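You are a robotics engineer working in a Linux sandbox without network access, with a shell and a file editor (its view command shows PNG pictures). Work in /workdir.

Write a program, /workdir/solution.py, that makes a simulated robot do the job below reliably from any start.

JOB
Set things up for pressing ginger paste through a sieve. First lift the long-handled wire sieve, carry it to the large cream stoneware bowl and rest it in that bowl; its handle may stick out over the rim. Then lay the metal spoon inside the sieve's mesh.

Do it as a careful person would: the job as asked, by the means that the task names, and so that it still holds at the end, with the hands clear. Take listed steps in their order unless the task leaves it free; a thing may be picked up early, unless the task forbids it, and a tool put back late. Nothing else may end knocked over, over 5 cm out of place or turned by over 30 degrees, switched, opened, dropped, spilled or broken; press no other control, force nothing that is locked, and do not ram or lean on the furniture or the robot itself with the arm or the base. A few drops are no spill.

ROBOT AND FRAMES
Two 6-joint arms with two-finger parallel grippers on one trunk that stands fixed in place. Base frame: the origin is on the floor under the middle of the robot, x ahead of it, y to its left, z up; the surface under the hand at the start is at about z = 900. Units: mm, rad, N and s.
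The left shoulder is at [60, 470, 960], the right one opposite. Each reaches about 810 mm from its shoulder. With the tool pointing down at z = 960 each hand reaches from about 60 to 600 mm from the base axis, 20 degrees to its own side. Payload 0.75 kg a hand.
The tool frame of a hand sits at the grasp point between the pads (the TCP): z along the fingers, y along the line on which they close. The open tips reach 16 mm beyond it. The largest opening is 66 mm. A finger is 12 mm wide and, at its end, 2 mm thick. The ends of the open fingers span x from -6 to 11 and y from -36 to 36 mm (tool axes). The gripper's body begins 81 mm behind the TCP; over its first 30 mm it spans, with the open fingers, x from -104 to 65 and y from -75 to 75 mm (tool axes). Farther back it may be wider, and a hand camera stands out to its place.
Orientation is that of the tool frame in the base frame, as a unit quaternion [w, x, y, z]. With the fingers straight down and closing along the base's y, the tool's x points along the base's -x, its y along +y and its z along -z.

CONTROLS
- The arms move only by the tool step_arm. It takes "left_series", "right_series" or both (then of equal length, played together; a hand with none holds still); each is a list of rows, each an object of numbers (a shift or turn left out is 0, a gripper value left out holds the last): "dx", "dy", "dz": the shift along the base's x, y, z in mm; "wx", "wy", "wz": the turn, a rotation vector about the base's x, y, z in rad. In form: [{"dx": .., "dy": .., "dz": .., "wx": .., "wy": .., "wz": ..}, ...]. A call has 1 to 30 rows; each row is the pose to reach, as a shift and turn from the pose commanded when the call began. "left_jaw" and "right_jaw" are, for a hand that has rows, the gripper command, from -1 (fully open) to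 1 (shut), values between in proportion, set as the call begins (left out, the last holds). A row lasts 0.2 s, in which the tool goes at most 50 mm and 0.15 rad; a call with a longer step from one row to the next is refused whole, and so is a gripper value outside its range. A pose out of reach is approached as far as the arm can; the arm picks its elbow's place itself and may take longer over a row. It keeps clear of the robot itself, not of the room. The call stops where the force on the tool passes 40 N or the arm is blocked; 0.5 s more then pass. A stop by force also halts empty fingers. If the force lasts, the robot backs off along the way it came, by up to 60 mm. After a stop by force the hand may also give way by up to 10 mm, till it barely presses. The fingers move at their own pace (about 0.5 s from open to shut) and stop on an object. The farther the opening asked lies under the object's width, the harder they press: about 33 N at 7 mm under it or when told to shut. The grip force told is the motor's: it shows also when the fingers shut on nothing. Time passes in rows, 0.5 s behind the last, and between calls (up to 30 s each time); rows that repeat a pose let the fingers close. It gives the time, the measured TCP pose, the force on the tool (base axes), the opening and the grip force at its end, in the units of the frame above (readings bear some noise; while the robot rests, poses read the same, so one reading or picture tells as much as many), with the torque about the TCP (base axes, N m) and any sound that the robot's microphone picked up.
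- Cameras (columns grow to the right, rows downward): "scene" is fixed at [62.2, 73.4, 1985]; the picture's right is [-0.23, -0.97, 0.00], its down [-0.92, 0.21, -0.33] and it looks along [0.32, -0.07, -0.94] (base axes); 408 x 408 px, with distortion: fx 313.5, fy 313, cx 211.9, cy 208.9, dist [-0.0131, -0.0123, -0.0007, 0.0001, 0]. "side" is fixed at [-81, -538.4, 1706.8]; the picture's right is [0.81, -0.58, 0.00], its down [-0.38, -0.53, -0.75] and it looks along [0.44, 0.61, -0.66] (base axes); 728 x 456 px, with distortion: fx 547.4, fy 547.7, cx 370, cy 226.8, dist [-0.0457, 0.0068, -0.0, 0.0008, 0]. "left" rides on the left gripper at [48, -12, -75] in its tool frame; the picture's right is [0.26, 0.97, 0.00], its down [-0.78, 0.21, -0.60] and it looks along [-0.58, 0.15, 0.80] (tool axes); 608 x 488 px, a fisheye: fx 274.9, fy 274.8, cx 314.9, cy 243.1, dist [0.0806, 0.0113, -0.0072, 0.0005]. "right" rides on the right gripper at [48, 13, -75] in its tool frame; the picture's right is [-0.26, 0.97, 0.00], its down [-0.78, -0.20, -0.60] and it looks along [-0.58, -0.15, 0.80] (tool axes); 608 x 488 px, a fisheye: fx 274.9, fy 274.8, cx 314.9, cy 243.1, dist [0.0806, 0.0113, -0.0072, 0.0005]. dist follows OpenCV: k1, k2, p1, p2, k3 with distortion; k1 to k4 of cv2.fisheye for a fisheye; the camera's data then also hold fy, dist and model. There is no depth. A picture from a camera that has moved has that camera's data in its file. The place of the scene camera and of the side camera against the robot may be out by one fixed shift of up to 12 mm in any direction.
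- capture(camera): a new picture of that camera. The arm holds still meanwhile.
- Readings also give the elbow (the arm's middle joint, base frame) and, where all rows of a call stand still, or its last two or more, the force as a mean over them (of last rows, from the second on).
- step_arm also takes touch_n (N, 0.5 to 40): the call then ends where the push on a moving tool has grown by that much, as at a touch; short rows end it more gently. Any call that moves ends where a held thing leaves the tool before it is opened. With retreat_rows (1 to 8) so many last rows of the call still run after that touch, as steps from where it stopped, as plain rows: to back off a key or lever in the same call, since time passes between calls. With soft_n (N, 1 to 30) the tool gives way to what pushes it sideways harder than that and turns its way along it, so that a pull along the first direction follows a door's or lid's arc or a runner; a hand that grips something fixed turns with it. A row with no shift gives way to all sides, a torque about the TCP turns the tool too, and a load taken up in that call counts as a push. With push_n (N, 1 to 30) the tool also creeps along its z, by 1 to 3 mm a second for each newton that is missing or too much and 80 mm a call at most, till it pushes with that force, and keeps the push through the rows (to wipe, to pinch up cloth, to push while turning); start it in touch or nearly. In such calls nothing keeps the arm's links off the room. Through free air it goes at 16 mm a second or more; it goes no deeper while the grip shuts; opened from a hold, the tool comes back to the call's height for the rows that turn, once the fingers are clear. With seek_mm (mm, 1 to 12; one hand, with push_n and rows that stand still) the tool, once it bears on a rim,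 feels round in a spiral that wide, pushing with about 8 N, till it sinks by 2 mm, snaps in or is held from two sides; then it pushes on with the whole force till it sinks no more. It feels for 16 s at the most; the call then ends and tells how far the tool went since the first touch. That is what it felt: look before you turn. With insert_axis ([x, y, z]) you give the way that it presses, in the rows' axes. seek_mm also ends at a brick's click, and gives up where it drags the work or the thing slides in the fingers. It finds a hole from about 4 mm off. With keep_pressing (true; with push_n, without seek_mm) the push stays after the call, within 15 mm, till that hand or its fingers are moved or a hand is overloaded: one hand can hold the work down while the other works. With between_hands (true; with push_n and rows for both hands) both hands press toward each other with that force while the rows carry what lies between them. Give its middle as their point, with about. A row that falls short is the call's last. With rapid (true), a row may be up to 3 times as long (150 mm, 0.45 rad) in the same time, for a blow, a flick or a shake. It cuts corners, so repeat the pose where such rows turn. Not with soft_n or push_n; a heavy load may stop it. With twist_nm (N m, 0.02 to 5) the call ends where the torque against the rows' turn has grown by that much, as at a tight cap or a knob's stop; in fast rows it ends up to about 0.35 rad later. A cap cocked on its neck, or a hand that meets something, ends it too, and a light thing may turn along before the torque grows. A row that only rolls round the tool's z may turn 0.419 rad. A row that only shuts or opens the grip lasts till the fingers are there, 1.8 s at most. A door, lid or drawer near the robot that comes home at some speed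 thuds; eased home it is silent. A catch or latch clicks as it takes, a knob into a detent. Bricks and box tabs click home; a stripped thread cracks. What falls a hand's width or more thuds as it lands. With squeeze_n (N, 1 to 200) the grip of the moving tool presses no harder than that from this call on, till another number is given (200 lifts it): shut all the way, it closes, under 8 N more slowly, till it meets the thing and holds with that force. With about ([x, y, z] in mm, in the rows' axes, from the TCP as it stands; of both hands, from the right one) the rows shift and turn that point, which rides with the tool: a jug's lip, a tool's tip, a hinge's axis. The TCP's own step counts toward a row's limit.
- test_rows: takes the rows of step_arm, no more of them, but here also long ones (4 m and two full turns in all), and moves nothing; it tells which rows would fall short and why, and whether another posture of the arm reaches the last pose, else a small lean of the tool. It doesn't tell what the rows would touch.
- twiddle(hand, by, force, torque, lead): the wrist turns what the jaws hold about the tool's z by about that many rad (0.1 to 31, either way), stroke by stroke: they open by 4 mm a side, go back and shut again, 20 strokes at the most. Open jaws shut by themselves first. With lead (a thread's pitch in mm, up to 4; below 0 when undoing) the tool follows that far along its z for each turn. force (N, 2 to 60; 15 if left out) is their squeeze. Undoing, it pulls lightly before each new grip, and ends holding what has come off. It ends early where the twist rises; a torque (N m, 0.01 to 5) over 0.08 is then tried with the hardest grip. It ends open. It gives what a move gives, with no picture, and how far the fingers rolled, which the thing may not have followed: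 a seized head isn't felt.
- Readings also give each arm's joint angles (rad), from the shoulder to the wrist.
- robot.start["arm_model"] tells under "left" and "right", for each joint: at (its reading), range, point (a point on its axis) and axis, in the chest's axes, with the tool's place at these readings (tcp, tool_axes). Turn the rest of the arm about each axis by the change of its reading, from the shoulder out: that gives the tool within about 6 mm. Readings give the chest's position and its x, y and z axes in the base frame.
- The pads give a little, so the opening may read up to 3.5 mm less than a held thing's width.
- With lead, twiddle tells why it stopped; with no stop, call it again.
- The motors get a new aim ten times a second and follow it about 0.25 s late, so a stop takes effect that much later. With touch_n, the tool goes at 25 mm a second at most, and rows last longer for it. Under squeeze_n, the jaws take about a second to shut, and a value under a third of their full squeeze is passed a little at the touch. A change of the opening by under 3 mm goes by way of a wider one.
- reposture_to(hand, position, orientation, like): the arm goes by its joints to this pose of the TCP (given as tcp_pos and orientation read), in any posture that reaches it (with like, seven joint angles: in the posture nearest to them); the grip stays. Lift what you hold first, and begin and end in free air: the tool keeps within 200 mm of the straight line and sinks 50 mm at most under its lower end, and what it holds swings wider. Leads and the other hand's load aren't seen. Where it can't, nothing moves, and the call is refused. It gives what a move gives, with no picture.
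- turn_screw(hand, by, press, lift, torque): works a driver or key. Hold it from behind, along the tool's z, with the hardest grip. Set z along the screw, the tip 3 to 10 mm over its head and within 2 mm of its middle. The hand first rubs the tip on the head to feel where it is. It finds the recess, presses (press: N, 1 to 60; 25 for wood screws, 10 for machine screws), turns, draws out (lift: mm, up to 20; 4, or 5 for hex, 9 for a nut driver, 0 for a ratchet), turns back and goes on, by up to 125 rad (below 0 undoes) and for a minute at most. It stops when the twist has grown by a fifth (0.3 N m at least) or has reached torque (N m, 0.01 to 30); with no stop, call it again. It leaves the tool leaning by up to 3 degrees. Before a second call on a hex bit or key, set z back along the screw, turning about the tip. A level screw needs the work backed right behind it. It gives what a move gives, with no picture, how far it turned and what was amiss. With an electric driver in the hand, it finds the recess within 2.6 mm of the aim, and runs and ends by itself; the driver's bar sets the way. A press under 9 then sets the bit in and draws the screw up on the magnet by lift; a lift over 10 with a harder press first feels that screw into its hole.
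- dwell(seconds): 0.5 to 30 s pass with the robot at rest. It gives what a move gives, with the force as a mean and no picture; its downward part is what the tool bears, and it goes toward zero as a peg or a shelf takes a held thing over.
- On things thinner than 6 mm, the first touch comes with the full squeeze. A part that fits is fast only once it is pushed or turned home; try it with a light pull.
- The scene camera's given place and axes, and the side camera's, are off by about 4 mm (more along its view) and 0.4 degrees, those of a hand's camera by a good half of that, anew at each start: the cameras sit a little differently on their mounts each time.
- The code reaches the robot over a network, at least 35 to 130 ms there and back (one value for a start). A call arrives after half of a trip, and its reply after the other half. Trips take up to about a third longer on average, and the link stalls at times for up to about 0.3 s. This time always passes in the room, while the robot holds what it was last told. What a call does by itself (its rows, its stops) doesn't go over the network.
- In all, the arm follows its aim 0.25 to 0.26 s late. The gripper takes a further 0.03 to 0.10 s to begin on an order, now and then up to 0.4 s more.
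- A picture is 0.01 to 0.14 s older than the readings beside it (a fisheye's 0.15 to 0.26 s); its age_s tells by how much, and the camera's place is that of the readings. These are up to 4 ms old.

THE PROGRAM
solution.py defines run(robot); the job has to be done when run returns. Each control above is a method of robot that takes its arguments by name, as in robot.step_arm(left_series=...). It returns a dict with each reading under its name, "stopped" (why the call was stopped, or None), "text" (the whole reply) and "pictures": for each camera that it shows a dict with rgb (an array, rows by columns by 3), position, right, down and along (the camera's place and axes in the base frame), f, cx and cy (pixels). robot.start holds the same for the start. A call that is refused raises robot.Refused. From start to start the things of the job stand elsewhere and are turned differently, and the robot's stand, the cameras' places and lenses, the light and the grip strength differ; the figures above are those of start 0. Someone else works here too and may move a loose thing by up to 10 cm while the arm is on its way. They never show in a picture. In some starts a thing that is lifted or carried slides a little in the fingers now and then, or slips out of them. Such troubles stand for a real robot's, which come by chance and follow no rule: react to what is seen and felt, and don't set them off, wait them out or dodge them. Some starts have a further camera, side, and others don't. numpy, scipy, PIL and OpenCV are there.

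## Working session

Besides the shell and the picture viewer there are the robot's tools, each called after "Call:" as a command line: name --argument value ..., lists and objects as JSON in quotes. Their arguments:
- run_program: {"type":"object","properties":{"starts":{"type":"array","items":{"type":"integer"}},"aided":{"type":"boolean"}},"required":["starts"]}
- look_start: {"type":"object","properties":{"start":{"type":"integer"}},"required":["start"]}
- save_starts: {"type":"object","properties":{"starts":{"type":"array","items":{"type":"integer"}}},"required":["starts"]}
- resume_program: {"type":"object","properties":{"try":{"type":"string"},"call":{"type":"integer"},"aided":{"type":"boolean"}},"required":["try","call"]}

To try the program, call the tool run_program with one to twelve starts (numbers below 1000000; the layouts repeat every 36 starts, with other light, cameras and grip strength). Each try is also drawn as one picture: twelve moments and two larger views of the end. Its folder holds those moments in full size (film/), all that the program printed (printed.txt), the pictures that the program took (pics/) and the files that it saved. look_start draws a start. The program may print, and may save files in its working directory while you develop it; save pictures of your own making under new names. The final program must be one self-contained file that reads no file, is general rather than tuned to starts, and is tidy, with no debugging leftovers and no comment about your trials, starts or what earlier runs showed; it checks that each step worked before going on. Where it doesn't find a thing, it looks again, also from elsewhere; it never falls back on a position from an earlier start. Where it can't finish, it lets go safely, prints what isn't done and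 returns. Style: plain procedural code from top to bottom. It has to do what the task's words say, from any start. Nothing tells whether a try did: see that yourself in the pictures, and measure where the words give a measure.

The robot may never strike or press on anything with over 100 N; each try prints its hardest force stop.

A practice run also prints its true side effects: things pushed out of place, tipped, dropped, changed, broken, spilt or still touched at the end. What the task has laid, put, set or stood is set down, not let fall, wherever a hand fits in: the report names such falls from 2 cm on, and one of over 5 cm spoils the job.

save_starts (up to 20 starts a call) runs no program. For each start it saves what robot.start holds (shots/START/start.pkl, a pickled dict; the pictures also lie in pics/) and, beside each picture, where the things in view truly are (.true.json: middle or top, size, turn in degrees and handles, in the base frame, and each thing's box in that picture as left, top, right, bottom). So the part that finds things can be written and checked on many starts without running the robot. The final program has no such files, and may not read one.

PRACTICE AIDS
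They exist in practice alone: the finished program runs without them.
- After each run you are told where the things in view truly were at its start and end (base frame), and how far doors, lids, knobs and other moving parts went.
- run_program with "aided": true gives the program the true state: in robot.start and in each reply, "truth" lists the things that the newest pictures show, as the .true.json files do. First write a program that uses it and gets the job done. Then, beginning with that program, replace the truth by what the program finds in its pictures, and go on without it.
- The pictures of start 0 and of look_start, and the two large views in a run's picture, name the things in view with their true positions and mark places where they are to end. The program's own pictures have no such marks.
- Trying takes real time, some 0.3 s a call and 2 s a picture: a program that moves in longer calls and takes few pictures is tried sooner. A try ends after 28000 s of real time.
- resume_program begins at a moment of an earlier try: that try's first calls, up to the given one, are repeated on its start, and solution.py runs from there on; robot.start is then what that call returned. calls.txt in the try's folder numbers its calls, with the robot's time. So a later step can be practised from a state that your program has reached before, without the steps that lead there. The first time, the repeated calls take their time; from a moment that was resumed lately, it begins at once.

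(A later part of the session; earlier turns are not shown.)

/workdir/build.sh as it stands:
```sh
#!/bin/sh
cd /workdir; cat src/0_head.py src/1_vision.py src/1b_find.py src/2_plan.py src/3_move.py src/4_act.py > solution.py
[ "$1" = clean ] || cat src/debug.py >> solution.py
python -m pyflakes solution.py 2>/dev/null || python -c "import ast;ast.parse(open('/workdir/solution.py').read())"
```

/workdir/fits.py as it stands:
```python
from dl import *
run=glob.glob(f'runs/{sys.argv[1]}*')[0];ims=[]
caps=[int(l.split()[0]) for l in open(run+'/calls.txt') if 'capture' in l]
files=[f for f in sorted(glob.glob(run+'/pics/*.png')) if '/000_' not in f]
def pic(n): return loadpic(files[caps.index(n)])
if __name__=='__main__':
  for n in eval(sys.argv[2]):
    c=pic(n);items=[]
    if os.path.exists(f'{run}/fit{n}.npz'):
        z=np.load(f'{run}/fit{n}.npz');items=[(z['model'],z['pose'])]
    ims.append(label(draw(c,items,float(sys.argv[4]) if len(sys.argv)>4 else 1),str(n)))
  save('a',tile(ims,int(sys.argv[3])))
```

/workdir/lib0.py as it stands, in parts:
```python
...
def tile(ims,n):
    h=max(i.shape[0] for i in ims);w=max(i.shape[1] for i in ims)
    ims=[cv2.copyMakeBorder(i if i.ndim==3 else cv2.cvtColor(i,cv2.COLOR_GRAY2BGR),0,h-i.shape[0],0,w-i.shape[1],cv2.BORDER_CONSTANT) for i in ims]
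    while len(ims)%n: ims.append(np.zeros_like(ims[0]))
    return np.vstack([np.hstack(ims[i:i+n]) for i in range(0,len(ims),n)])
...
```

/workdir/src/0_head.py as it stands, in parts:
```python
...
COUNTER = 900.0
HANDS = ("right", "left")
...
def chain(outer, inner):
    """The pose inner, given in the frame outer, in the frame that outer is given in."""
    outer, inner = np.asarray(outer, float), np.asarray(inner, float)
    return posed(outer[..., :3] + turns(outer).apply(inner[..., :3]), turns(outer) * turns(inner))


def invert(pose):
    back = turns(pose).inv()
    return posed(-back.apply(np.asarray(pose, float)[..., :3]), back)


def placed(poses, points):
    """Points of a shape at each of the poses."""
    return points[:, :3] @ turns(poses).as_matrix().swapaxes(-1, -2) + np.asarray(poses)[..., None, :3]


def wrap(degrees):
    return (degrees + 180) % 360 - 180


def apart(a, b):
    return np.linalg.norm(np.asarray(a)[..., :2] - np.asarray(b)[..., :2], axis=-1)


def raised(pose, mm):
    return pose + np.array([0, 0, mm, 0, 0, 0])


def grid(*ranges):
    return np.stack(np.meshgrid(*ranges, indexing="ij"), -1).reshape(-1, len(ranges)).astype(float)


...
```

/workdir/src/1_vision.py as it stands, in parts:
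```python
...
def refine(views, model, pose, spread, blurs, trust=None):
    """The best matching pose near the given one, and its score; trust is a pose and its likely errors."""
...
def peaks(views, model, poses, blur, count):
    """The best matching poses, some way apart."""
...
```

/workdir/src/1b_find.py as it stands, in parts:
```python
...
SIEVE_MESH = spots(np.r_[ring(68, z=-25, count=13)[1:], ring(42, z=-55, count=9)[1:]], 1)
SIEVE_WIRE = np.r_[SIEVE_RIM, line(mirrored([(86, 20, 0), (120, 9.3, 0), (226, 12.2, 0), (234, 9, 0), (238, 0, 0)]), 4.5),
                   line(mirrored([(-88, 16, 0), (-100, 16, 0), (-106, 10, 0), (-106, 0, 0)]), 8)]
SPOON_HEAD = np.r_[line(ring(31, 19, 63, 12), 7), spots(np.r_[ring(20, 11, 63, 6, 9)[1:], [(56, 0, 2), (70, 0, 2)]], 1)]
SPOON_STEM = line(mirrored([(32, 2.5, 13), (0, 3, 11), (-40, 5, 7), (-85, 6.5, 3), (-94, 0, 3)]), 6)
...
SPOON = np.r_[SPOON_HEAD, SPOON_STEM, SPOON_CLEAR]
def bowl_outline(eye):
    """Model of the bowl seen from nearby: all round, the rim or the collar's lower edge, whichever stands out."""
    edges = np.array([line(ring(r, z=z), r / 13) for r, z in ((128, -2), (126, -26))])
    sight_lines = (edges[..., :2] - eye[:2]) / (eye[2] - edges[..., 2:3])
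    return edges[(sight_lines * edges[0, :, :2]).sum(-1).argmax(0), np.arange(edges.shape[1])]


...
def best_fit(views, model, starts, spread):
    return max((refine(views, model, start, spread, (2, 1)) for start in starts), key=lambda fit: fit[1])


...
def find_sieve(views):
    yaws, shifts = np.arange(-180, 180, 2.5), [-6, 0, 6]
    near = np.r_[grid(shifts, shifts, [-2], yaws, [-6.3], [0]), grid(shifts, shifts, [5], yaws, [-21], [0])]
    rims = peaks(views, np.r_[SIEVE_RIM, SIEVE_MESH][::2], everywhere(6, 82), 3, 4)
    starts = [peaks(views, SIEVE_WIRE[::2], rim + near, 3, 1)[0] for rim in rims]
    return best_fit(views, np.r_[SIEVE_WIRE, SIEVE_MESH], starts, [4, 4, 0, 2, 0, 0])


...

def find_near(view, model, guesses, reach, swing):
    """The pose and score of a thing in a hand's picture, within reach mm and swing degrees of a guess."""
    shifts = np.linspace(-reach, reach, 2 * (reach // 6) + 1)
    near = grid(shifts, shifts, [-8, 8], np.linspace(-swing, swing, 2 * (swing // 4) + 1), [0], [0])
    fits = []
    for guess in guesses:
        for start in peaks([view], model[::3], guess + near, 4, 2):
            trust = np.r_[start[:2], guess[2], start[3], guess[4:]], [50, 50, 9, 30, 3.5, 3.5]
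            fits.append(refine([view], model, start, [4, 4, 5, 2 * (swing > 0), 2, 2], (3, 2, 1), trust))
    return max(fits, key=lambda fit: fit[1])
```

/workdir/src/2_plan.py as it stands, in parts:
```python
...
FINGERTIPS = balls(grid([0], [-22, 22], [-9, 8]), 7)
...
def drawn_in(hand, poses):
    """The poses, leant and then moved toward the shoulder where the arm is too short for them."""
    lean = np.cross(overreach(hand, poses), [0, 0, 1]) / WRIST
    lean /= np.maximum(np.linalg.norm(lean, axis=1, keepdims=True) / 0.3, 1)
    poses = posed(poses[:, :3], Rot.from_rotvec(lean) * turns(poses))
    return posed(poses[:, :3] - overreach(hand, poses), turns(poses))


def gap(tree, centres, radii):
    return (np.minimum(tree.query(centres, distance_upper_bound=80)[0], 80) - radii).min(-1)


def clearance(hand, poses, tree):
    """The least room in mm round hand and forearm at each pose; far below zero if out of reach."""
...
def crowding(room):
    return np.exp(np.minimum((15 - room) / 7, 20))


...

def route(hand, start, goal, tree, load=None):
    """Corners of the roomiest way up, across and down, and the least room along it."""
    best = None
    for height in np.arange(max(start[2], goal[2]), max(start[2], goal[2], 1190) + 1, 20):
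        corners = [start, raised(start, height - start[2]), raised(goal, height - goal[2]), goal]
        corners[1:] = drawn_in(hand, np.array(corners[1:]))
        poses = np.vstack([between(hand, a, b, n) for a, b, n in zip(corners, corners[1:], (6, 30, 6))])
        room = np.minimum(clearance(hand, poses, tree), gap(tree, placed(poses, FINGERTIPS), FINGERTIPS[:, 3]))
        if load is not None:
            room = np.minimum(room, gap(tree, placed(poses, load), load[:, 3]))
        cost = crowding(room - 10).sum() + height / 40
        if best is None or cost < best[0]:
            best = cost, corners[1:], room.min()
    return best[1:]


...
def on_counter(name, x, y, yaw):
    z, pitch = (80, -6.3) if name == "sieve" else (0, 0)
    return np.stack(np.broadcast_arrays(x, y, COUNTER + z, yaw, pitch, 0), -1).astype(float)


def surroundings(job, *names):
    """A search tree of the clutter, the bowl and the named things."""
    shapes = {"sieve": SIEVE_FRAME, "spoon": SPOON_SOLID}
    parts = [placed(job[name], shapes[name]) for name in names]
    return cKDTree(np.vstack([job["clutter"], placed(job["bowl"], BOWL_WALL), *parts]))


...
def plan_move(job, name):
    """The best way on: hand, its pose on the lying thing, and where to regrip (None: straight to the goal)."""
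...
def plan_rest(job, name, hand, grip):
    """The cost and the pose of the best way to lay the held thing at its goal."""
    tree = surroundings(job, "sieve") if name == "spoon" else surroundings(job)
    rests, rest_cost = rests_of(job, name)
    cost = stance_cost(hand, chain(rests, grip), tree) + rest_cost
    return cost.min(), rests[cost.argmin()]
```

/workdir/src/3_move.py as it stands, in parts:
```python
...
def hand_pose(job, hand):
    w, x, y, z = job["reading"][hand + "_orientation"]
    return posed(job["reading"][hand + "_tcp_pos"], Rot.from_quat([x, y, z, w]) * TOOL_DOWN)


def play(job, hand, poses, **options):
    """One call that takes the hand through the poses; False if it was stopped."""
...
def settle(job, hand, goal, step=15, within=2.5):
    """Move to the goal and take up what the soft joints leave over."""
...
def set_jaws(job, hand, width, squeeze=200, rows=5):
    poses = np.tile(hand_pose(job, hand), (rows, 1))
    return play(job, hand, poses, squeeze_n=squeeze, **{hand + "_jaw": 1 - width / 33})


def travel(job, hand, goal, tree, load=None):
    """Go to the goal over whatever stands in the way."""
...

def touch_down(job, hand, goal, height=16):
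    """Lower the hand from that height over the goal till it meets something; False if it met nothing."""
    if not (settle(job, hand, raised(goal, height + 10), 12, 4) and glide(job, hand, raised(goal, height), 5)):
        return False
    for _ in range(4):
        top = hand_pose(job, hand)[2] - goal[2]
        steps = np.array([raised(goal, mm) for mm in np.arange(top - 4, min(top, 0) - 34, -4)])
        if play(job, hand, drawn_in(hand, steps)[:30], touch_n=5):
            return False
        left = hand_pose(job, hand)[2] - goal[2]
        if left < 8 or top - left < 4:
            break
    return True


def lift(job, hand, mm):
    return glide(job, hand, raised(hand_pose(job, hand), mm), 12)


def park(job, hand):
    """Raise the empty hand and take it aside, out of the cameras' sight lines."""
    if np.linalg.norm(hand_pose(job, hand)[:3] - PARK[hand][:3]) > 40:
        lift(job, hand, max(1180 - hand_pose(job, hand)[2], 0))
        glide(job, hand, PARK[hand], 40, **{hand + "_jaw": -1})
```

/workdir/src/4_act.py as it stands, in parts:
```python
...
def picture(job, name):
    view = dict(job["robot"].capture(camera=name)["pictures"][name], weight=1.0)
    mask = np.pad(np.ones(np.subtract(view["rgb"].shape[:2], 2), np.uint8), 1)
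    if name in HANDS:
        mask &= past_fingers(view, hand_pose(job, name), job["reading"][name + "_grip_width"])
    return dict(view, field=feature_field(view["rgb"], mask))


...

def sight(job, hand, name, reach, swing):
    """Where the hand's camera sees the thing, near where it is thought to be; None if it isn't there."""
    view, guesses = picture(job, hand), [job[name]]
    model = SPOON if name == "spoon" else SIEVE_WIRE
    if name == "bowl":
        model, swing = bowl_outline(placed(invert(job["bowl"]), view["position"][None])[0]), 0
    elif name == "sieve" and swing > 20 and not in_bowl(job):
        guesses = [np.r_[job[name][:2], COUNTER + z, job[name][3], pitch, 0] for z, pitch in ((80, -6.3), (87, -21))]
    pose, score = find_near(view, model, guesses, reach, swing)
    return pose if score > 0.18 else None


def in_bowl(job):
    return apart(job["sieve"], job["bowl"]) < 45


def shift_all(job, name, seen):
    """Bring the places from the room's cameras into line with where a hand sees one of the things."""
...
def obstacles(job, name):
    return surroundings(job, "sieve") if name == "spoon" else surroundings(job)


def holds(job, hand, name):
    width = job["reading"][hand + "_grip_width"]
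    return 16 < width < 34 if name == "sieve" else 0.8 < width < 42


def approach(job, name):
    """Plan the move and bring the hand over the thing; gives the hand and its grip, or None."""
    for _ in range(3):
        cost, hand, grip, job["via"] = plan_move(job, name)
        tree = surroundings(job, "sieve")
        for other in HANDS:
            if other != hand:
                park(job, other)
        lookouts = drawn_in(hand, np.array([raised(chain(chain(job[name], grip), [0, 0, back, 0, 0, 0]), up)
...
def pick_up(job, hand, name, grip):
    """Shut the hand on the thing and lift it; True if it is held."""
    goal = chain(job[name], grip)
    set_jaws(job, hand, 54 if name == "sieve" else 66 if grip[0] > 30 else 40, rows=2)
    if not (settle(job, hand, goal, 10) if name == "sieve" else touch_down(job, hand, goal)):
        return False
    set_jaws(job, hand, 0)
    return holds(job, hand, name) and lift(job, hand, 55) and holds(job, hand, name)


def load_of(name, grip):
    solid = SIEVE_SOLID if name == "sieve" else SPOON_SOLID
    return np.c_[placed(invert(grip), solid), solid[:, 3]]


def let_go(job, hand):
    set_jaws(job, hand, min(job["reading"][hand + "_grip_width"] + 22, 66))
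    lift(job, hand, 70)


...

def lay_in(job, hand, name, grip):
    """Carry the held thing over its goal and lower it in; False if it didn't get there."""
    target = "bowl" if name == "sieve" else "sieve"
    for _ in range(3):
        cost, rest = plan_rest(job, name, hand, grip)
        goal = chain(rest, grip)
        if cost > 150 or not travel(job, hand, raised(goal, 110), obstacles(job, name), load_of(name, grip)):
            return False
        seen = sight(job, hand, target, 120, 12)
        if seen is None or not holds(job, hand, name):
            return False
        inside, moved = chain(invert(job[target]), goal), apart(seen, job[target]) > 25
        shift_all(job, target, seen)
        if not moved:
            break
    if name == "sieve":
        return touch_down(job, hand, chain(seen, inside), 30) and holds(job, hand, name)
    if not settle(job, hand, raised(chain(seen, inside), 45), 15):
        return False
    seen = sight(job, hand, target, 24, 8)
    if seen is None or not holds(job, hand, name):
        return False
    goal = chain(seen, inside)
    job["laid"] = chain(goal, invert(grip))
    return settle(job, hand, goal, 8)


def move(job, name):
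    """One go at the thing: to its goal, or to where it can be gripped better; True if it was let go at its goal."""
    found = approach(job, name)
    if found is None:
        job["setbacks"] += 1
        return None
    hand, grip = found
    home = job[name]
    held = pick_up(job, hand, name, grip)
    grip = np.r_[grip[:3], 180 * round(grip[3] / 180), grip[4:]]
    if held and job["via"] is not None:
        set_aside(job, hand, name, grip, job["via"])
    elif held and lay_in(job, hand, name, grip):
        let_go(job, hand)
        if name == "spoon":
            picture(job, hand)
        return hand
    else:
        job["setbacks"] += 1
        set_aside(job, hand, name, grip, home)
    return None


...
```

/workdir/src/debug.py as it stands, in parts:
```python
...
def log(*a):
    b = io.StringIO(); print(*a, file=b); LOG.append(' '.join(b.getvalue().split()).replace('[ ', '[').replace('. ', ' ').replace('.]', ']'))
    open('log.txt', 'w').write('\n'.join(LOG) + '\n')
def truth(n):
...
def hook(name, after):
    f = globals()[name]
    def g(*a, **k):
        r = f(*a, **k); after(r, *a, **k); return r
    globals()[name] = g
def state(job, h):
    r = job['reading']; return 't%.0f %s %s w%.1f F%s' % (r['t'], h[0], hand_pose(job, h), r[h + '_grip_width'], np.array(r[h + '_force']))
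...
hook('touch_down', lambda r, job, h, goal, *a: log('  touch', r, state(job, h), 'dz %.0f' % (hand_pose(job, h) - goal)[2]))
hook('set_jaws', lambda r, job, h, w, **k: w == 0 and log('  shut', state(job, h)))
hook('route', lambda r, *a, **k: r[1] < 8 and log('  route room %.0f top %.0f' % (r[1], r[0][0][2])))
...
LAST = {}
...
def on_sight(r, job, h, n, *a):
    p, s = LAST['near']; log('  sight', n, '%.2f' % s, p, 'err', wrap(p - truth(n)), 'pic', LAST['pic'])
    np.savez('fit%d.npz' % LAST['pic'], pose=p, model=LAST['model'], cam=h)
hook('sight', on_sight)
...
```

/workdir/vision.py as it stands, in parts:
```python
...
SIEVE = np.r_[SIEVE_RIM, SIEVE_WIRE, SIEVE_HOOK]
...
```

```bash
cd /workdir
python - <<'E'
def sub(f,a,b):
    s=open(f).read(); assert s.count(a)==1,(f,a,s.count(a)); open(f,'w').write(s.replace(a,b))
def cut(f,a,b,new):
    s=open(f).read(); i=s.index(a); j=s.index(b,i) if b else len(s); open(f,'w').write(s[:i]+new+s[j:])
cut('src/3_move.py','def touch_down','def lift','''def bear_down(job, hand, **options):
    """Let the hand creep down for a moment, or keep it lightly on what it has met."""
    return play(job, hand, np.tile(hand_pose(job, hand), (7, 1)), push_n=3, insert_axis=[0, 0, -1], **options)


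def touch_down(job, hand, goal, height):
    """Lower the hand from that height over the goal till it bears on something; False if it met nothing."""
    if not settle(job, hand, raised(goal, height), 12):
        return False
    while hand_pose(job, hand)[2] > goal[2] - 30:
        top = hand_pose(job, hand)[2]
        if not bear_down(job, hand):
            return False
        if top - hand_pose(job, hand)[2] < 2:
            return True
    return False


''')
sub('src/2_plan.py','''def route(hand''','''def headroom(hand, poses, tree, load):
    """Like clearance, but with the fingertips and with what they hold."""
    parts = FINGERTIPS if load is None else np.r_[FINGERTIPS, load]
    return np.minimum(clearance(hand, poses, tree), gap(tree, placed(poses, parts), parts[:, 3]))


def lookout(hand, goal, middle, tree, load=None):
    """A roomy pose near the goal in which the fingers, and so the camera, point at the middle of a thing."""
    turn, pitch, share, back = grid(np.arange(-40, 41, 20), np.arange(-6, 49, 6), [0.3, 0.6, 0.9], [120, 150, 180]).T
    aims = np.c_[goal[:3] + share[:, None] * (middle[:3] - goal[:3]), goal[3] + turn, pitch, 0 * turn]
    poses = chain(aims, back[:, None] * [0, 0, 1, 0, 0, 0])
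    off = (1 - share) * apart(goal, middle)
    cost = (turn / 30) ** 2 + ((pitch - min(goal[4], 30)) / 20) ** 2 + (off / 70) ** 2 + back / 60
    return poses[(cost + crowding(headroom(hand, poses, tree, load) - 8)).argmin()]


def threshold(hand, goal, tree):
    """The roomiest pose a few centimetres short of the goal."""
    poses = np.array([raised(chain(goal, [0, 0, back, 0, 0, 0]), up) for back, up in ((55, 0), (40, 15), (20, 30), (0, 45))])
    poses = drawn_in(hand, poses)
    return poses[np.minimum(clearance(hand, poses, tree), 15).argmax()]


def route(hand''')
sub('src/2_plan.py','''        room = np.minimum(clearance(hand, poses, tree), gap(tree, placed(poses, FINGERTIPS), FINGERTIPS[:, 3]))
        if load is not None:
            room = np.minimum(room, gap(tree, placed(poses, load), load[:, 3]))
''','''        room = headroom(hand, poses, tree, load)
''')
sub('src/1b_find.py','''def find_near(view, model, guesses, reach, swing):''','''def find_near(view, model, guesses, reach, swing, leeway):''')
sub('src/1b_find.py','''[-8, 8], np.linspace''','''[-leeway, leeway], np.linspace''')
sub('src/1b_find.py','''[50, 50, 9, 30, 3.5, 3.5]''','''[50, 50, leeway, 30, 3.5, 3.5]''')
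cut('src/4_act.py','def sight','def in_bowl','''def sight(job, hand, name):
    """Where the hand's camera sees the thing, near where it is thought to be; None if it isn't there."""
    view, pose = picture(job, hand), job[name]
    if name == "bowl":
        search = bowl_outline(view["position"] - pose[:3]), [pose * [1, 1, 1, 0, 0, 0]], 120, 0, 6
    elif name == "spoon":
        search = SPOON, [on_counter(name, *pose[[0, 1, 3]])], 120, 40, 1.5
    elif in_bowl(job):
        search = SIEVE_WIRE, [np.r_[pose[:2], COUNTER + 96, pose[3], 15.5, 0]], 120, 20, 8
    else:
        upright = on_counter(name, *pose[[0, 1, 3]])
        search = SIEVE_WIRE, [upright, upright + [0, 0, 7, 0, -15, 0]], 120, 40, 8
    pose, score = find_near(view, *search)
    return pose if score > 0.18 else None


''')
cut('src/4_act.py','def approach','def load_of','''def unmoved(seen, pose, mm):
    change = np.abs(wrap(seen - pose))
    return apart(seen, pose) < mm and change[3] < 12 and change[4] < 9


def approach(job, name):
    """Plan the move and bring the hand close to the thing, anew if it has moved; gives hand and grip, or None."""
    for _ in range(4):
        cost, hand, grip, job["via"] = plan_move(job, name)
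        tree = surroundings(job, "sieve")
        park(job, HANDS[hand == "right"])
        middle = chain(job[name], [50 if name == "sieve" else 20, 0, 0, 0, 0, 0])
        if cost > 150 or not travel(job, hand, lookout(hand, chain(job[name], grip), middle, tree), tree):
            return None
        for look in range(4):
            seen = sight(job, hand, name)
            if seen is None:
                job["mirages"].append(job[name])
                return None
            if not unmoved(seen, job[name], 22 if look else 40):
                job[name] = seen
                lift(job, hand, 50 if look else 0)
                break
            steady = look and apart(chain(seen, grip), chain(job[name], grip)) < 10
            shift_all(job, name, seen)
            if steady:
                return hand, grip
            if not settle(job, hand, threshold(hand, chain(seen, grip), obstacles(job, name)), 20):
                return None
    return None


def pick_up(job, hand, name, grip):
    """Shut the hand on the thing and lift it; True if it is held."""
    goal = chain(job[name], grip)
    set_jaws(job, hand, 54 if name == "sieve" else 66 if grip[0] > 30 else 40, rows=2)
    if name == "sieve":
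        shut = settle(job, hand, goal, 10) and set_jaws(job, hand, 0)
    else:
        shut = touch_down(job, hand, goal, 12) and bear_down(job, hand, **{hand + "_jaw": 1})
    return shut and holds(job, hand, name) and lift(job, hand, 55) and holds(job, hand, name)


''')
sub('src/4_act.py','''        touch_down(job, hand, goal)
''','''        touch_down(job, hand, goal, 14)
''')
cut('src/4_act.py','def lay_in','def move','''def lay_in(job, hand, name, grip):
    """Carry the held thing over its goal and lower it in; False if it didn't get there."""
    target, load = "bowl" if name == "sieve" else "sieve", load_of(name, grip)
    for _ in range(3):
        cost, rest = plan_rest(job, name, hand, grip)
        goal, tree = chain(rest, grip), obstacles(job, name)
        if cost > 150 or not travel(job, hand, lookout(hand, goal, job[target], tree, load), tree, load):
            return False
        seen = sight(job, hand, target)
        if seen is None or not holds(job, hand, name):
            return False
        goal, steady = chain(seen, chain(invert(job[target]), goal)), apart(seen, job[target]) < 25
        shift_all(job, target, seen)
        if steady:
            break
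    if not travel(job, hand, raised(goal, 45), obstacles(job, name), load) or not holds(job, hand, name):
        return False
    job["laid"] = chain(goal, invert(grip))
    return touch_down(job, hand, goal, 20) if name == "sieve" else settle(job, hand, goal, 8)


''')
sub('src/debug.py',"hook('set_jaws',","hook('bear_down', lambda r, job, h, **k: k and log('  shut', state(job, h)))\nhook('lookout', lambda r, h, g, m, t, l=None: log('  lookout', r, 'room %.0f' % headroom(h, r[None], t, l)[0]))\nhook('set_jaws',")
E
./build.sh
```

```text
(no output)
```

Call:
run_program --starts '[5,1]' --aided true

```text
start 5: the program ran to its end; ended at 271 s after 143 calls; force stops 0; side effects: sieve was let fall 2 cm into its place; picture: runs/016_start5/film.png
truly, at the start (base frame, mm): sieve middle [350.0, -230.0, 946.0], turned -90.0 degrees; stoneware mixing bowl middle [400.0, 70.0, 962.0], turned -90.0 degrees; spoon middle [582.0, -112.0, 909.0], turned 180.0 degrees; yellow citrus reamer middle [524.0, -337.0, 1030.0], turned -90.0 degrees; juicer cup middle [516.0, -337.0, 961.0], turned -90.0 degrees; batter tub lid middle [423.0, -535.0, 1105.0], turned -90.0 degrees; gold jar lid middle [644.0, -253.0, 1022.0], turned -70.0 degrees; hand soap pump middle [675.0, -186.0, 1091.0], slid to -0.0 (shut 0.0, open 12.0); batter tub middle [423.0, -535.0, 1003.0], turned -90.0 degrees
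truly, at the end (base frame, mm): sieve middle [361.0, -11.0, 990.0], turned -118.0 degrees; stoneware mixing bowl middle [400.0, 70.0, 962.0], turned -90.0 degrees; spoon middle [417.0, 72.0, 964.0], turned -135.0 degrees; batter tub lid middle [423.0, -535.0, 1105.0], turned -90.0 degrees; batter tub middle [423.0, -535.0, 1003.0], turned -90.0 degrees; yellow citrus reamer middle [524.0, -337.0, 1030.0], turned -90.0 degrees; spare tub lid middle [577.0, -709.0, 1107.0], turned -90.0 degrees; juicer cup middle [516.0, -337.0, 961.0], turned -90.0 degrees
truly, parts that move: hand soap pump slides from 0 (shut) to 12 (open) mm: -0 at the start, -0 to -0 on the way, -0 at the end; front lid clip turns from 0 (shut) to 110 (open) degrees: 0 at the start, 0 to 0 on the way, 0 at the end; right lid clip turns from 0 (shut) to 110 (open) degrees: 0 at the start, 0 to 0 on the way, 0 at the end; left lid clip turns from 0 (shut) to 110 (open) degrees: 0 at the start, 0 to 0 on the way, 0 at the end; back lid clip turns from 0 (shut) to 110 (open) degrees: 0 at the start, 0 to 0 on the way, 0 at the end
done

start 1: the program ran to its end; ended at 145 s after 77 calls; force stops 0; side effects: none; picture: runs/016_start1/film.png
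truly, at the start (base frame, mm): sieve middle [350.0, -230.0, 946.0], turned -90.0 degrees; stoneware mixing bowl middle [400.0, 70.0, 962.0], turned -90.0 degrees; spoon middle [579.0, -81.0, 909.0], turned -94.0 degrees; yellow citrus reamer middle [524.0, -337.0, 1030.0], turned -90.0 degrees; batter tub lid middle [423.0, -535.0, 1105.0], turned -90.0 degrees; juicer cup middle [516.0, -336.0, 961.0], turned -90.0 degrees; batter tub middle [423.0, -535.0, 1003.0], turned -90.0 degrees; gold jar lid middle [644.0, -253.0, 1022.0], turned -70.0 degrees; hand soap pump middle [675.0, -186.0, 1091.0], slid to -0.0 (shut 0.0, open 12.0)
truly, at the end (base frame, mm): sieve middle [356.0, -11.0, 993.0], turned -112.0 degrees; stoneware mixing bowl middle [400.0, 70.0, 962.0], turned -90.0 degrees; spoon middle [428.0, 70.0, 961.0], turned -130.0 degrees; batter tub lid middle [423.0, -535.0, 1105.0], turned -90.0 degrees; batter tub middle [423.0, -535.0, 1003.0], turned -90.0 degrees; yellow citrus reamer middle [524.0, -337.0, 1030.0], turned -90.0 degrees; spare tub lid middle [577.0, -709.0, 1107.0], turned -90.0 degrees; juicer cup middle [516.0, -336.0, 961.0], turned -90.0 degrees
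truly, parts that move: hand soap pump slides from 0 (shut) to 12 (open) mm: -0 at the start, -0 to -0 on the way, -0 at the end; front lid clip turns from 0 (shut) to 110 (open) degrees: 0 at the start, 0 to 0 on the way, 0 at the end; right lid clip turns from 0 (shut) to 110 (open) degrees: 0 at the start, 0 to 0 on the way, 0 at the end; left lid clip turns from 0 (shut) to 110 (open) degrees: 0 at the start, 0 to 0 on the way, 0 at the end
done
```

```bash
cd /workdir; for s in 5 1; do echo == $s; grep -v "^SURVEY bowl" runs/016_start$s/log.txt | cut -c1-200; done; ls runs/016_start1/film
```

```text
== 5
SURVEY spoon 0.44 [-3 2 7 -0]
PLAN sieve cost 0.6 right [116 0 0 180 25 0] via None
lookout [345 -284 1078 89 30 0] room 38
sight sieve 0.39 [343 -166 975 -90 -8 -3] err [-7 2 -5 0 -2 -3] pic 12
sight sieve 0.45 [316 59 976 -51 -10 1] err [-17 -48 -3 39 -4 1] pic 16
PLAN sieve cost 22.8 right [116 0 0 180 31 0] via None
lookout [367 -31 1076 109 24 0] room 36
sight sieve 0.31 [282 134 977 -98 -11 5] err [-51 27 -3 -8 -4 5] pic 23
PLAN sieve cost 5.6 right [116 0 0 180 34 0] via None
lookout [271 31 1076 86 24 0] room 37
sight sieve 0.33 [248 259 992 -72 -25 0] err [-85 152 12 18 -19 0] pic 28
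PLAN sieve cost 20.9 left [122 0 0 0 48 0] via None
lookout [249 256 1077 -72 24 0] room 38
sight sieve 0.29 [247 368 974 -93 -22 -2] err [-86 -99 -6 -3 -16 -2] pic 35
SURVEY spoon 0.45 [-1 0 5 -0]
PLAN sieve cost 3.2 right [116 0 0 180 -8 0] via [352 -172 980 -125 -6 0]
lookout [329 -308 1094 89 -0 0] room 38
route room -200 top 1280
sight sieve 0.38 [329 -258 976 -91 -7 -4] err [-4 -5 -4 -1 -0 -4] pic 45
sight sieve 0.41 [332 -247 972 -90 -14 -1] err [-1 6 -8 -0 -8 -1] pic 49
sight sieve 0.38 [333 -247 973 -91 -9 -2] err [0 6 -7 -1 -2 -2] pic 52
shut t107 r [331 -362 954 89 1 2] w20.4 F[0 -0 5]
pick_up True t108 r [330 -362 995 89 -0 4] w20.4 F[0 1 -11]
route room -1 top 1172
touch True t127 r [290 -263 954 55 -1 -0] w20.4 F[-0 2 7] dz -13
let go t131 r [290 -264 1011 55 -4 0] w42.6 F[0 -0 -9]
SURVEY spoon 0.46 [-3 2 6 -0]
PLAN sieve cost 1.3 right [116 0 0 180 19 0] via None
lookout [284 -255 1083 55 24 0] room 38
sight sieve 0.41 [346 -171 967 -124 -5 -1] err [-3 -2 -13 0 1 -1] pic 79
sight sieve 0.47 [353 -165 967 -124 -6 -1] err [4 3 -13 0 -0 -1] pic 81
shut t167 r [288 -260 953 55 26 1] w21.0 F[0 0 6]
pick_up True t169 r [287 -262 995 55 23 2] w21.0 F[1 1 -11]
rest cost 1.1 [399 67 1003 -120 18 0] hand [344 -29 1039 60 1 0]
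lookout [356 -7 1140 60 24 0] room 38
short [0 3 -8 0 -1 0] of [356 -7 1140 60 24 0]
sight bowl 0.40 [406 63 1019 -0 -2 0] err [6 -7 -6 -0 -2 0] pic 92
touch True t188 r [344 -44 1042 60 -0 2] w21.0 F[-13 -18 -9] dz 7
lay_in True t188 r [344 -44 1042 60 -0 2] w21.0 F[-13 -18 -9]
let go t192 r [348 -40 1094 60 7 1] w43.2 F[8 11 2]
SURVEY spoon 0.45 [1 0 5 -0]
PLAN spoon cost 3.9 right [-10 0 16 180 32 0] via None
lookout [506 -119 1006 5 30 -0] room 38
sight spoon 0.47 [581 -121 900 -181 3 1] err [-1 -9 0 -1 3 1] pic 112
sight spoon 0.44 [585 -118 899 -181 3 -1] err [3 -6 -1 -1 3 -1] pic 115
touch True t233 r [597 -118 916 -1 30 1] w40.5 F[7 10 14] dz 2
shut t235 r [600 -120 915 -2 30 1] w7.5 F[4 3 10]
pick_up True t237 r [597 -121 953 -2 29 0] w7.5 F[-17 -15 -6]
rest cost 2.5 [423 65 963 -139 -13 0] hand [427 69 980 41 45 0]
lookout [351 6 1097 41 30 0] room 38
sight sieve 0.25 [397 41 990 -118 19 -2] err [3 -9 -6 2 1 -2] pic 126
route room 2 top 1177
lay_in True t256 r [430 68 972 42 41 1] w7.5 F[4 7 7]
let go t261 r [430 67 1025 43 40 0] w29.4 F[-9 -17 -8]
END sieve [395 50 997 -119 17 0] spoon [417 72 955 -135 -20 19] bowl [400 70]
== 1
SURVEY spoon 0.61 [-1 3 2 -0]
PLAN sieve cost 0.6 right [116 0 0 180 25 0] via None
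lookout [351 -277 1078 90 30 0] room 38
sight sieve 0.38 [352 -162 974 -90 -10 -3] err [2 6 -5 -0 -3 -3] pic 13
sight sieve 0.46 [352 -158 979 -91 -7 -2] err [2 10 -1 -1 -1 -2] pic 16
shut t38 r [352 -272 962 88 32 2] w22.1 F[4 -1 6]
pick_up True t40 r [348 -273 1003 87 31 5] w23.8 F[-1 0 -11]
rest cost 0.3 [397 68 1003 -120 18 0] hand [342 -28 1039 60 7 -0]
lookout [355 -6 1140 60 24 0] room 38
sight bowl 0.39 [399 65 1023 0 2 4] err [-1 -5 -2 0 2 4] pic 25
touch True t57 r [336 -44 1040 60 13 0] w23.8 F[2 2 2] dz 13
lay_in True t57 r [336 -44 1040 60 13 0] w23.8 F[2 2 2]
let go t62 r [335 -46 1111 60 13 -0] w45.9 F[-14 -21 -15]
SURVEY spoon 0.62 [-1 3 2 -0]
PLAN spoon cost 3.6 right [-30 0 16 170 40 0] via None
lookout [565 -137 1010 78 30 0] room 32
sight spoon 0.57 [579 -80 899 -95 2 4] err [-0 1 -1 -1 1 4] pic 44
sight spoon 0.36 [579 -81 898 -94 -0 -0] err [0 0 -2 -0 -1 -0] pic 48
touch True t106 r [582 -50 918 76 42 0] w40.5 F[1 -2 12] dz 3
shut t108 r [581 -46 918 76 42 -0] w9.2 F[13 7 12]
pick_up True t110 r [579 -49 951 76 40 1] w8.8 F[-26 -16 -5]
rest cost 2.2 [419 71 968 -147 -6 0] hand [442 86 988 33 46 -0]
lookout [352 31 1098 33 30 0] room 38
sight sieve 0.37 [395 59 992 -120 17 0] err [-0 2 -4 -1 1 0] pic 60
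lay_in True t130 r [439 81 980 33 44 -2] w1.5 F[8 13 1]
let go t134 r [438 82 1062 32 45 -1] w23.6 F[-15 -30 -10]
END sieve [381 54 999 -111 18 -0] spoon [428 70 952 -130 -20 20] bowl [400 70]
00_0s.png
01_7s.png
02_27s.png
03_40s.png
04_51s.png
05_64s.png
06_87s.png
07_99s.png
08_112s.png
09_126s.png
10_142s.png
11_145s.png
```

View /workdir/runs/016_start1/film.png

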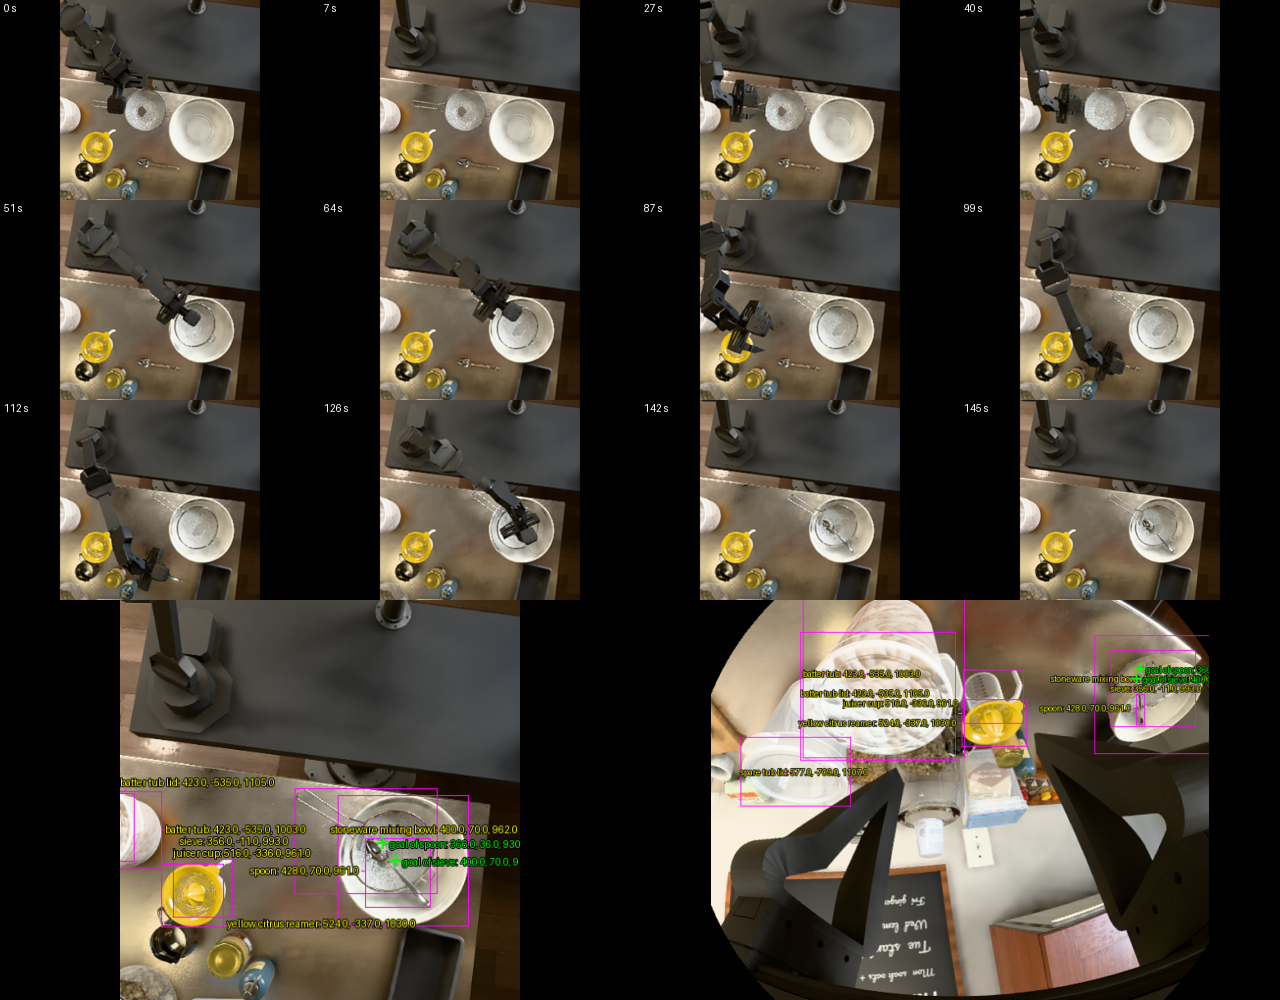

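```bash
cd /workdir; cp solution.py v/sol_first_ok.py; python fits.py 016_start5 "[12,16,23,49,126,130]" 3 1; grep -n capture runs/016_start5/calls.txt | tail -8
```

```text
112:112 222.4 s capture
115:115 225.6 s capture
126:126 244.2 s capture
137:137 260.7 s capture
140:140 269.4 s capture
141:141 269.5 s capture
142:142 271.1 s capture
143:143 271.3 s captureTraceback (most recent call last):
  File "/workdir/fits.py", line 8, in <module>
    c=pic(n);items=[]
  File "/workdir/fits.py", line 5, in pic
    def pic(n): return loadpic(files[caps.index(n)])
                                     ~~~~~~~~~~^^^
ValueError: 130 is not in list
```

View /workdir/v/a.png

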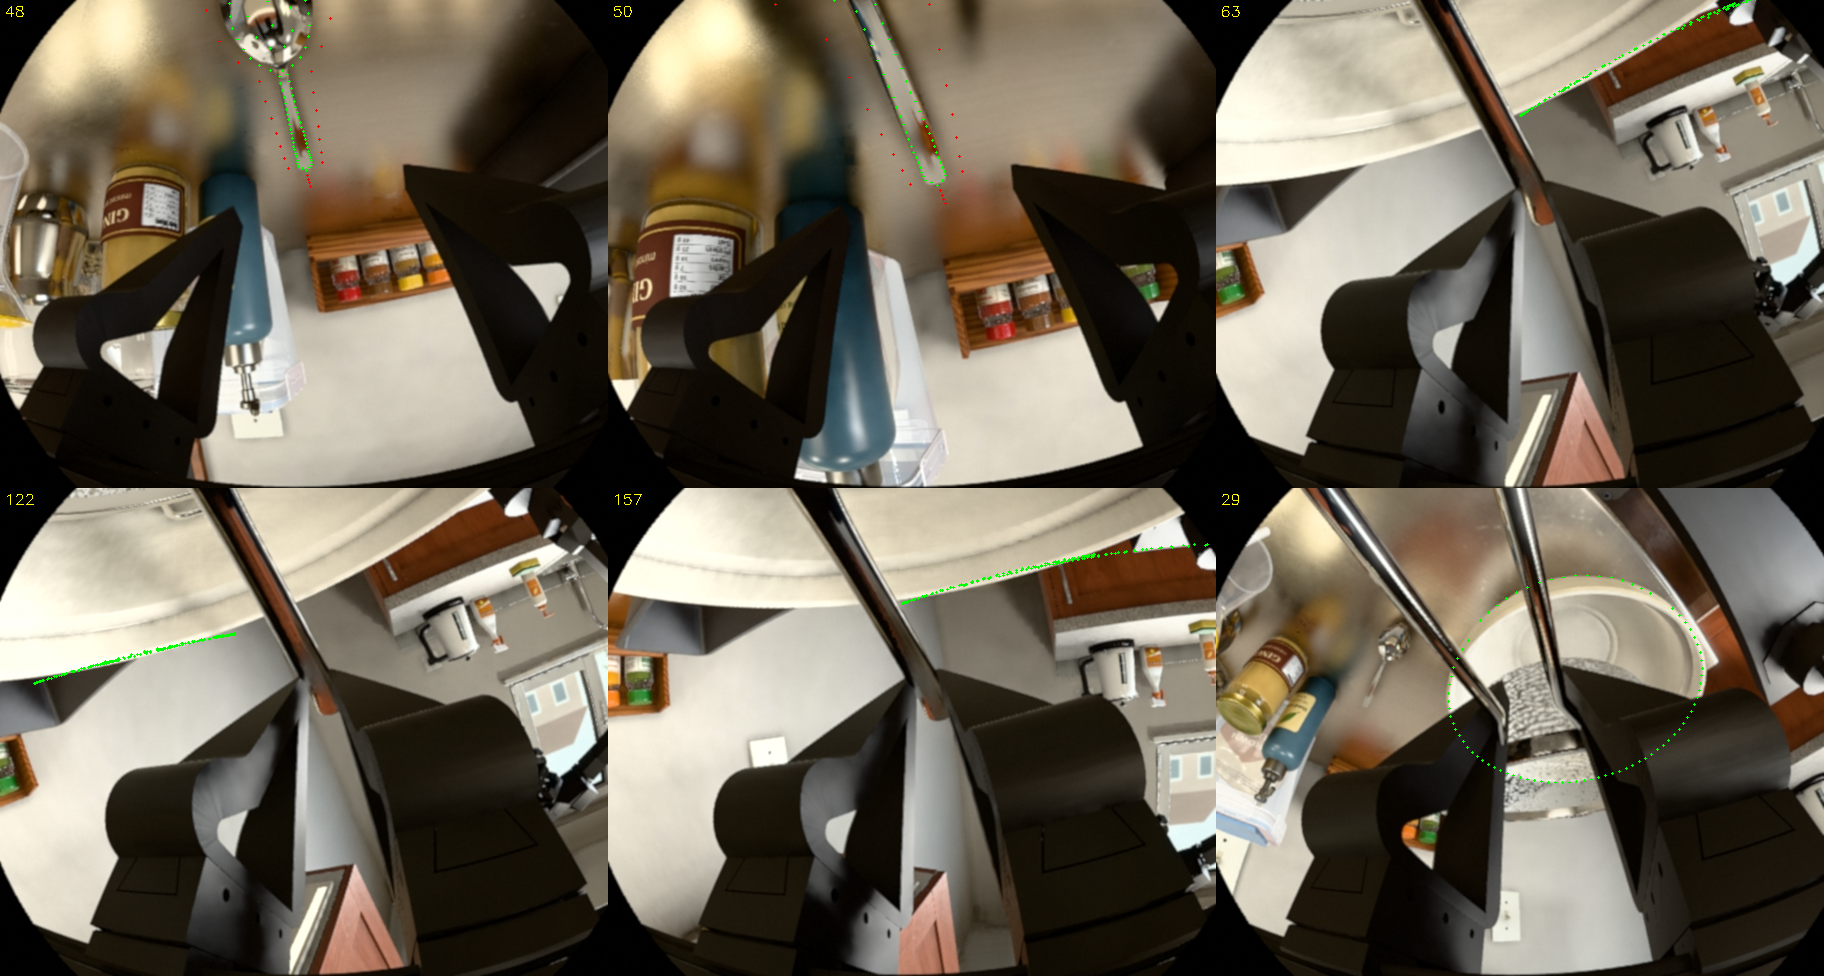

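```bash
cd /workdir; python fits.py 016_start5 "[12,16,23,49,126,137]" 3 0.8
```

```text
(no output)
```

View /workdir/v/a.png

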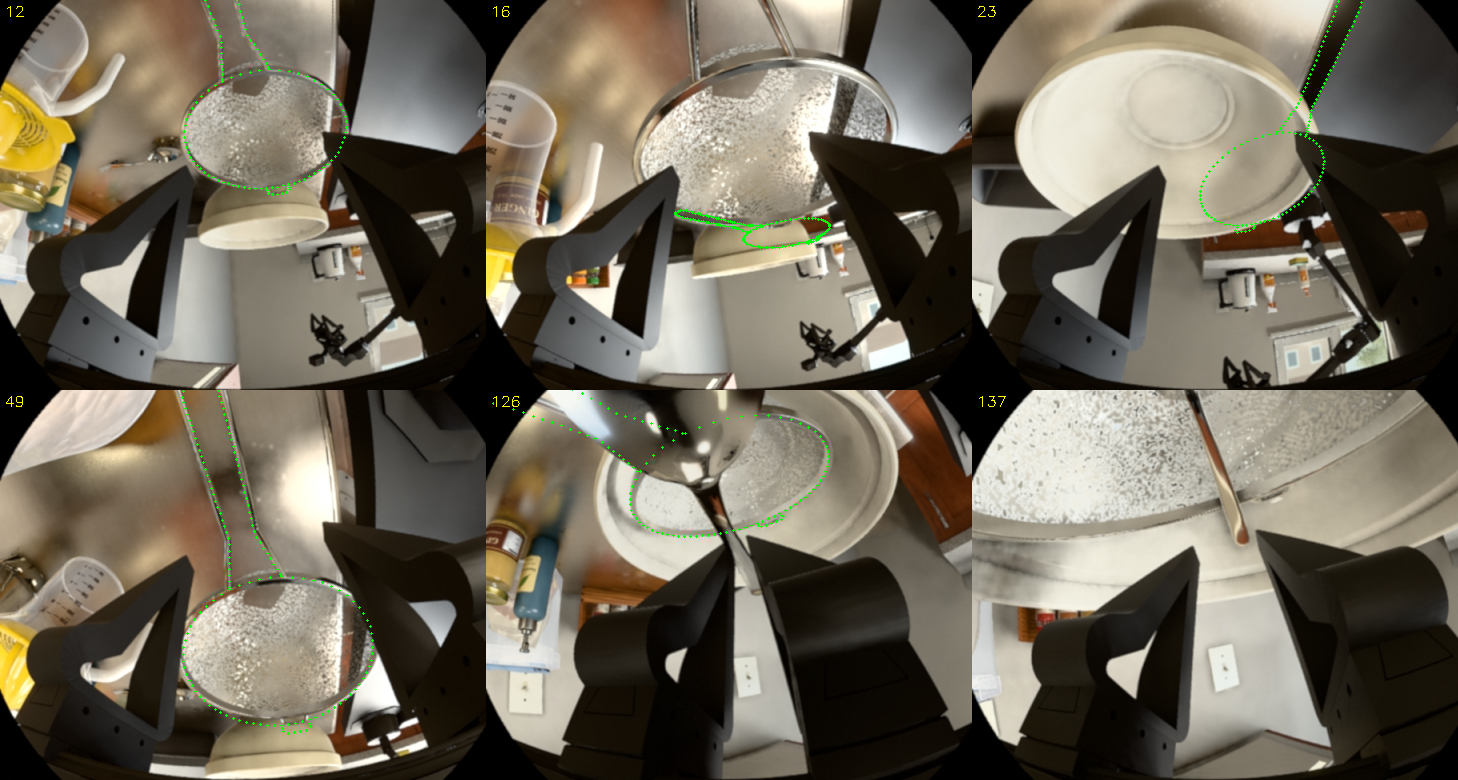

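```bash
cd /workdir
python - <<'E'
exec(open('/dev/stdin').read()) if False else None
open('ed.py','w').write('''def sub(f,a,b):
    f='/workdir/src/'+f+'.py';s=open(f).read(); assert s.count(a)==1,(f,a,s.count(a)); open(f,'w').write(s.replace(a,b))
def cut(f,a,b,new):
    f='/workdir/src/'+f+'.py';s=open(f).read(); i=s.index(a); j=s.index(b,i) if b else len(s); open(f,'w').write(s[:i]+new+s[j:])
''')
from ed import *
cut('1b_find','def find_near',None,'''def find_near(view, model, guesses, swing, leeway):
    """Pose and score of a thing in a hand's picture: about where it was guessed, or else a little way off."""
    fits = []
    for guess in guesses:
        for reach, step, favour in ((24, 4, 1), (108, 6, 0.8)):
            shifts = np.arange(-reach, reach + 1, step)
            near = grid(shifts, shifts, [0], np.arange(-swing, swing + 1, 4), [0], [0])
            for start in peaks([view], model[::3], guess + near[apart(near, [0, 0]) <= reach], 4, 2):
                trust = start, [25, 25, leeway, 30, 3.5, 3.5]
                pose, score = refine([view], model, start, [4, 4, 4, 2 * (swing > 0), 2, 2], (3, 2, 1), trust)
                fits.append((pose, score * (1 if apart(pose, guess) < 30 else 0.8)))
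    return max(fits, key=lambda fit: fit[1])
''')
sub('1b_find','for reach, step, favour in ((24, 4, 1), (108, 6, 0.8)):','for reach, step in ((24, 4), (108, 6)):')
cut('4_act','    if name == "bowl":\n        search','    pose, score = find_near','''    if name == "bowl":
        search = bowl_outline(view["position"] - pose[:3]), [pose * [1, 1, 1, 0, 0, 0]], 0, 6
    elif name == "spoon":
        search = SPOON, [on_counter(name, *pose[[0, 1, 3]])], 32, 1.5
    elif in_bowl(job):
        search = SIEVE, [np.r_[pose[:2], COUNTER + 97, pose[3], 16.5, 0]], 16, 6
    else:
        upright = on_counter(name, *pose[[0, 1, 3]])
        search = SIEVE, [upright, upright + [0, 0, 7, 0, -15, 0]], 24, 5
''')
sub('1b_find','SPOON_HEAD = ','SIEVE = np.r_[SIEVE_WIRE, SIEVE_MESH]\nSPOON_HEAD = ')
s=open('src/1b_find.py').read().replace('best_fit(views, np.r_[SIEVE_WIRE, SIEVE_MESH]','best_fit(views, SIEVE');open('src/1b_find.py','w').write(s)
cut('4_act','def approach','def pick_up','''def approach(job, name):
    """Plan the move and bring the hand close to the thing; gives hand and grip, or None if it isn't found there."""
    cost, hand, grip, job["via"] = plan_move(job, name)
    tree = surroundings(job, "sieve")
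    middle = chain(job[name], [50 if name == "sieve" else 20, 0, 0, 0, 0, 0])
    if cost > 150 or not travel(job, hand, lookout(hand, chain(job[name], grip), middle, tree), tree):
        return None
    for look in range(4):
        seen = sight(job, hand, name)
        if seen is None or not unmoved(seen, job[name], 22 if look else 45):
            job["mirages"].append(job[name])
            return None
        steady = look and apart(chain(seen, grip), chain(job[name], grip)) < 10
        shift_all(job, name, seen)
        if steady:
            return hand, grip
        if not settle(job, hand, threshold(hand, chain(seen, grip), obstacles(job, name)), 20):
            return None
    return None


''')
sub('4_act','change[4] < 9','change[4] < 20')
sub('4_act','''def let_go(job, hand):
''','''def let_go(job, hand):
    """Ease the grip so that the thing settles, then open and draw the hand off."""
    set_jaws(job, hand, 0, squeeze=2)
''')
sub('debug',"model=LAST['model'], cam=h)","model=LAST['model'], cam=h, truth=truth(n), name=n, guess=job[n], bowl=job['bowl'], width=job['reading'][h + '_grip_width'], hand=hand_pose(job, h))")
sub('debug',"lambda r, job, h, w, **k: w == 0 and log","lambda r, job, h, w, **k: w == 0 and 'squeeze' not in k and log")
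E
./build.sh
cat > lg.sh <<'E'
#!/bin/sh
# compact logs of a run batch
for d in runs/$1*; do echo "== $d"; grep -v "^SURVEY bowl\|^lookout.*room [1-9][0-9]\|^pick_up True\|^let go\|^lay_in True" $d/log.txt | sed 's/ F\[[^]]*\]//; s/^sight \([a-z]*\) \([0-9.]*\) \[[^]]*\]/  see \1 \2/' | cut -c1-170; done
E
chmod +x lg.sh
```

```text
(no output)
```

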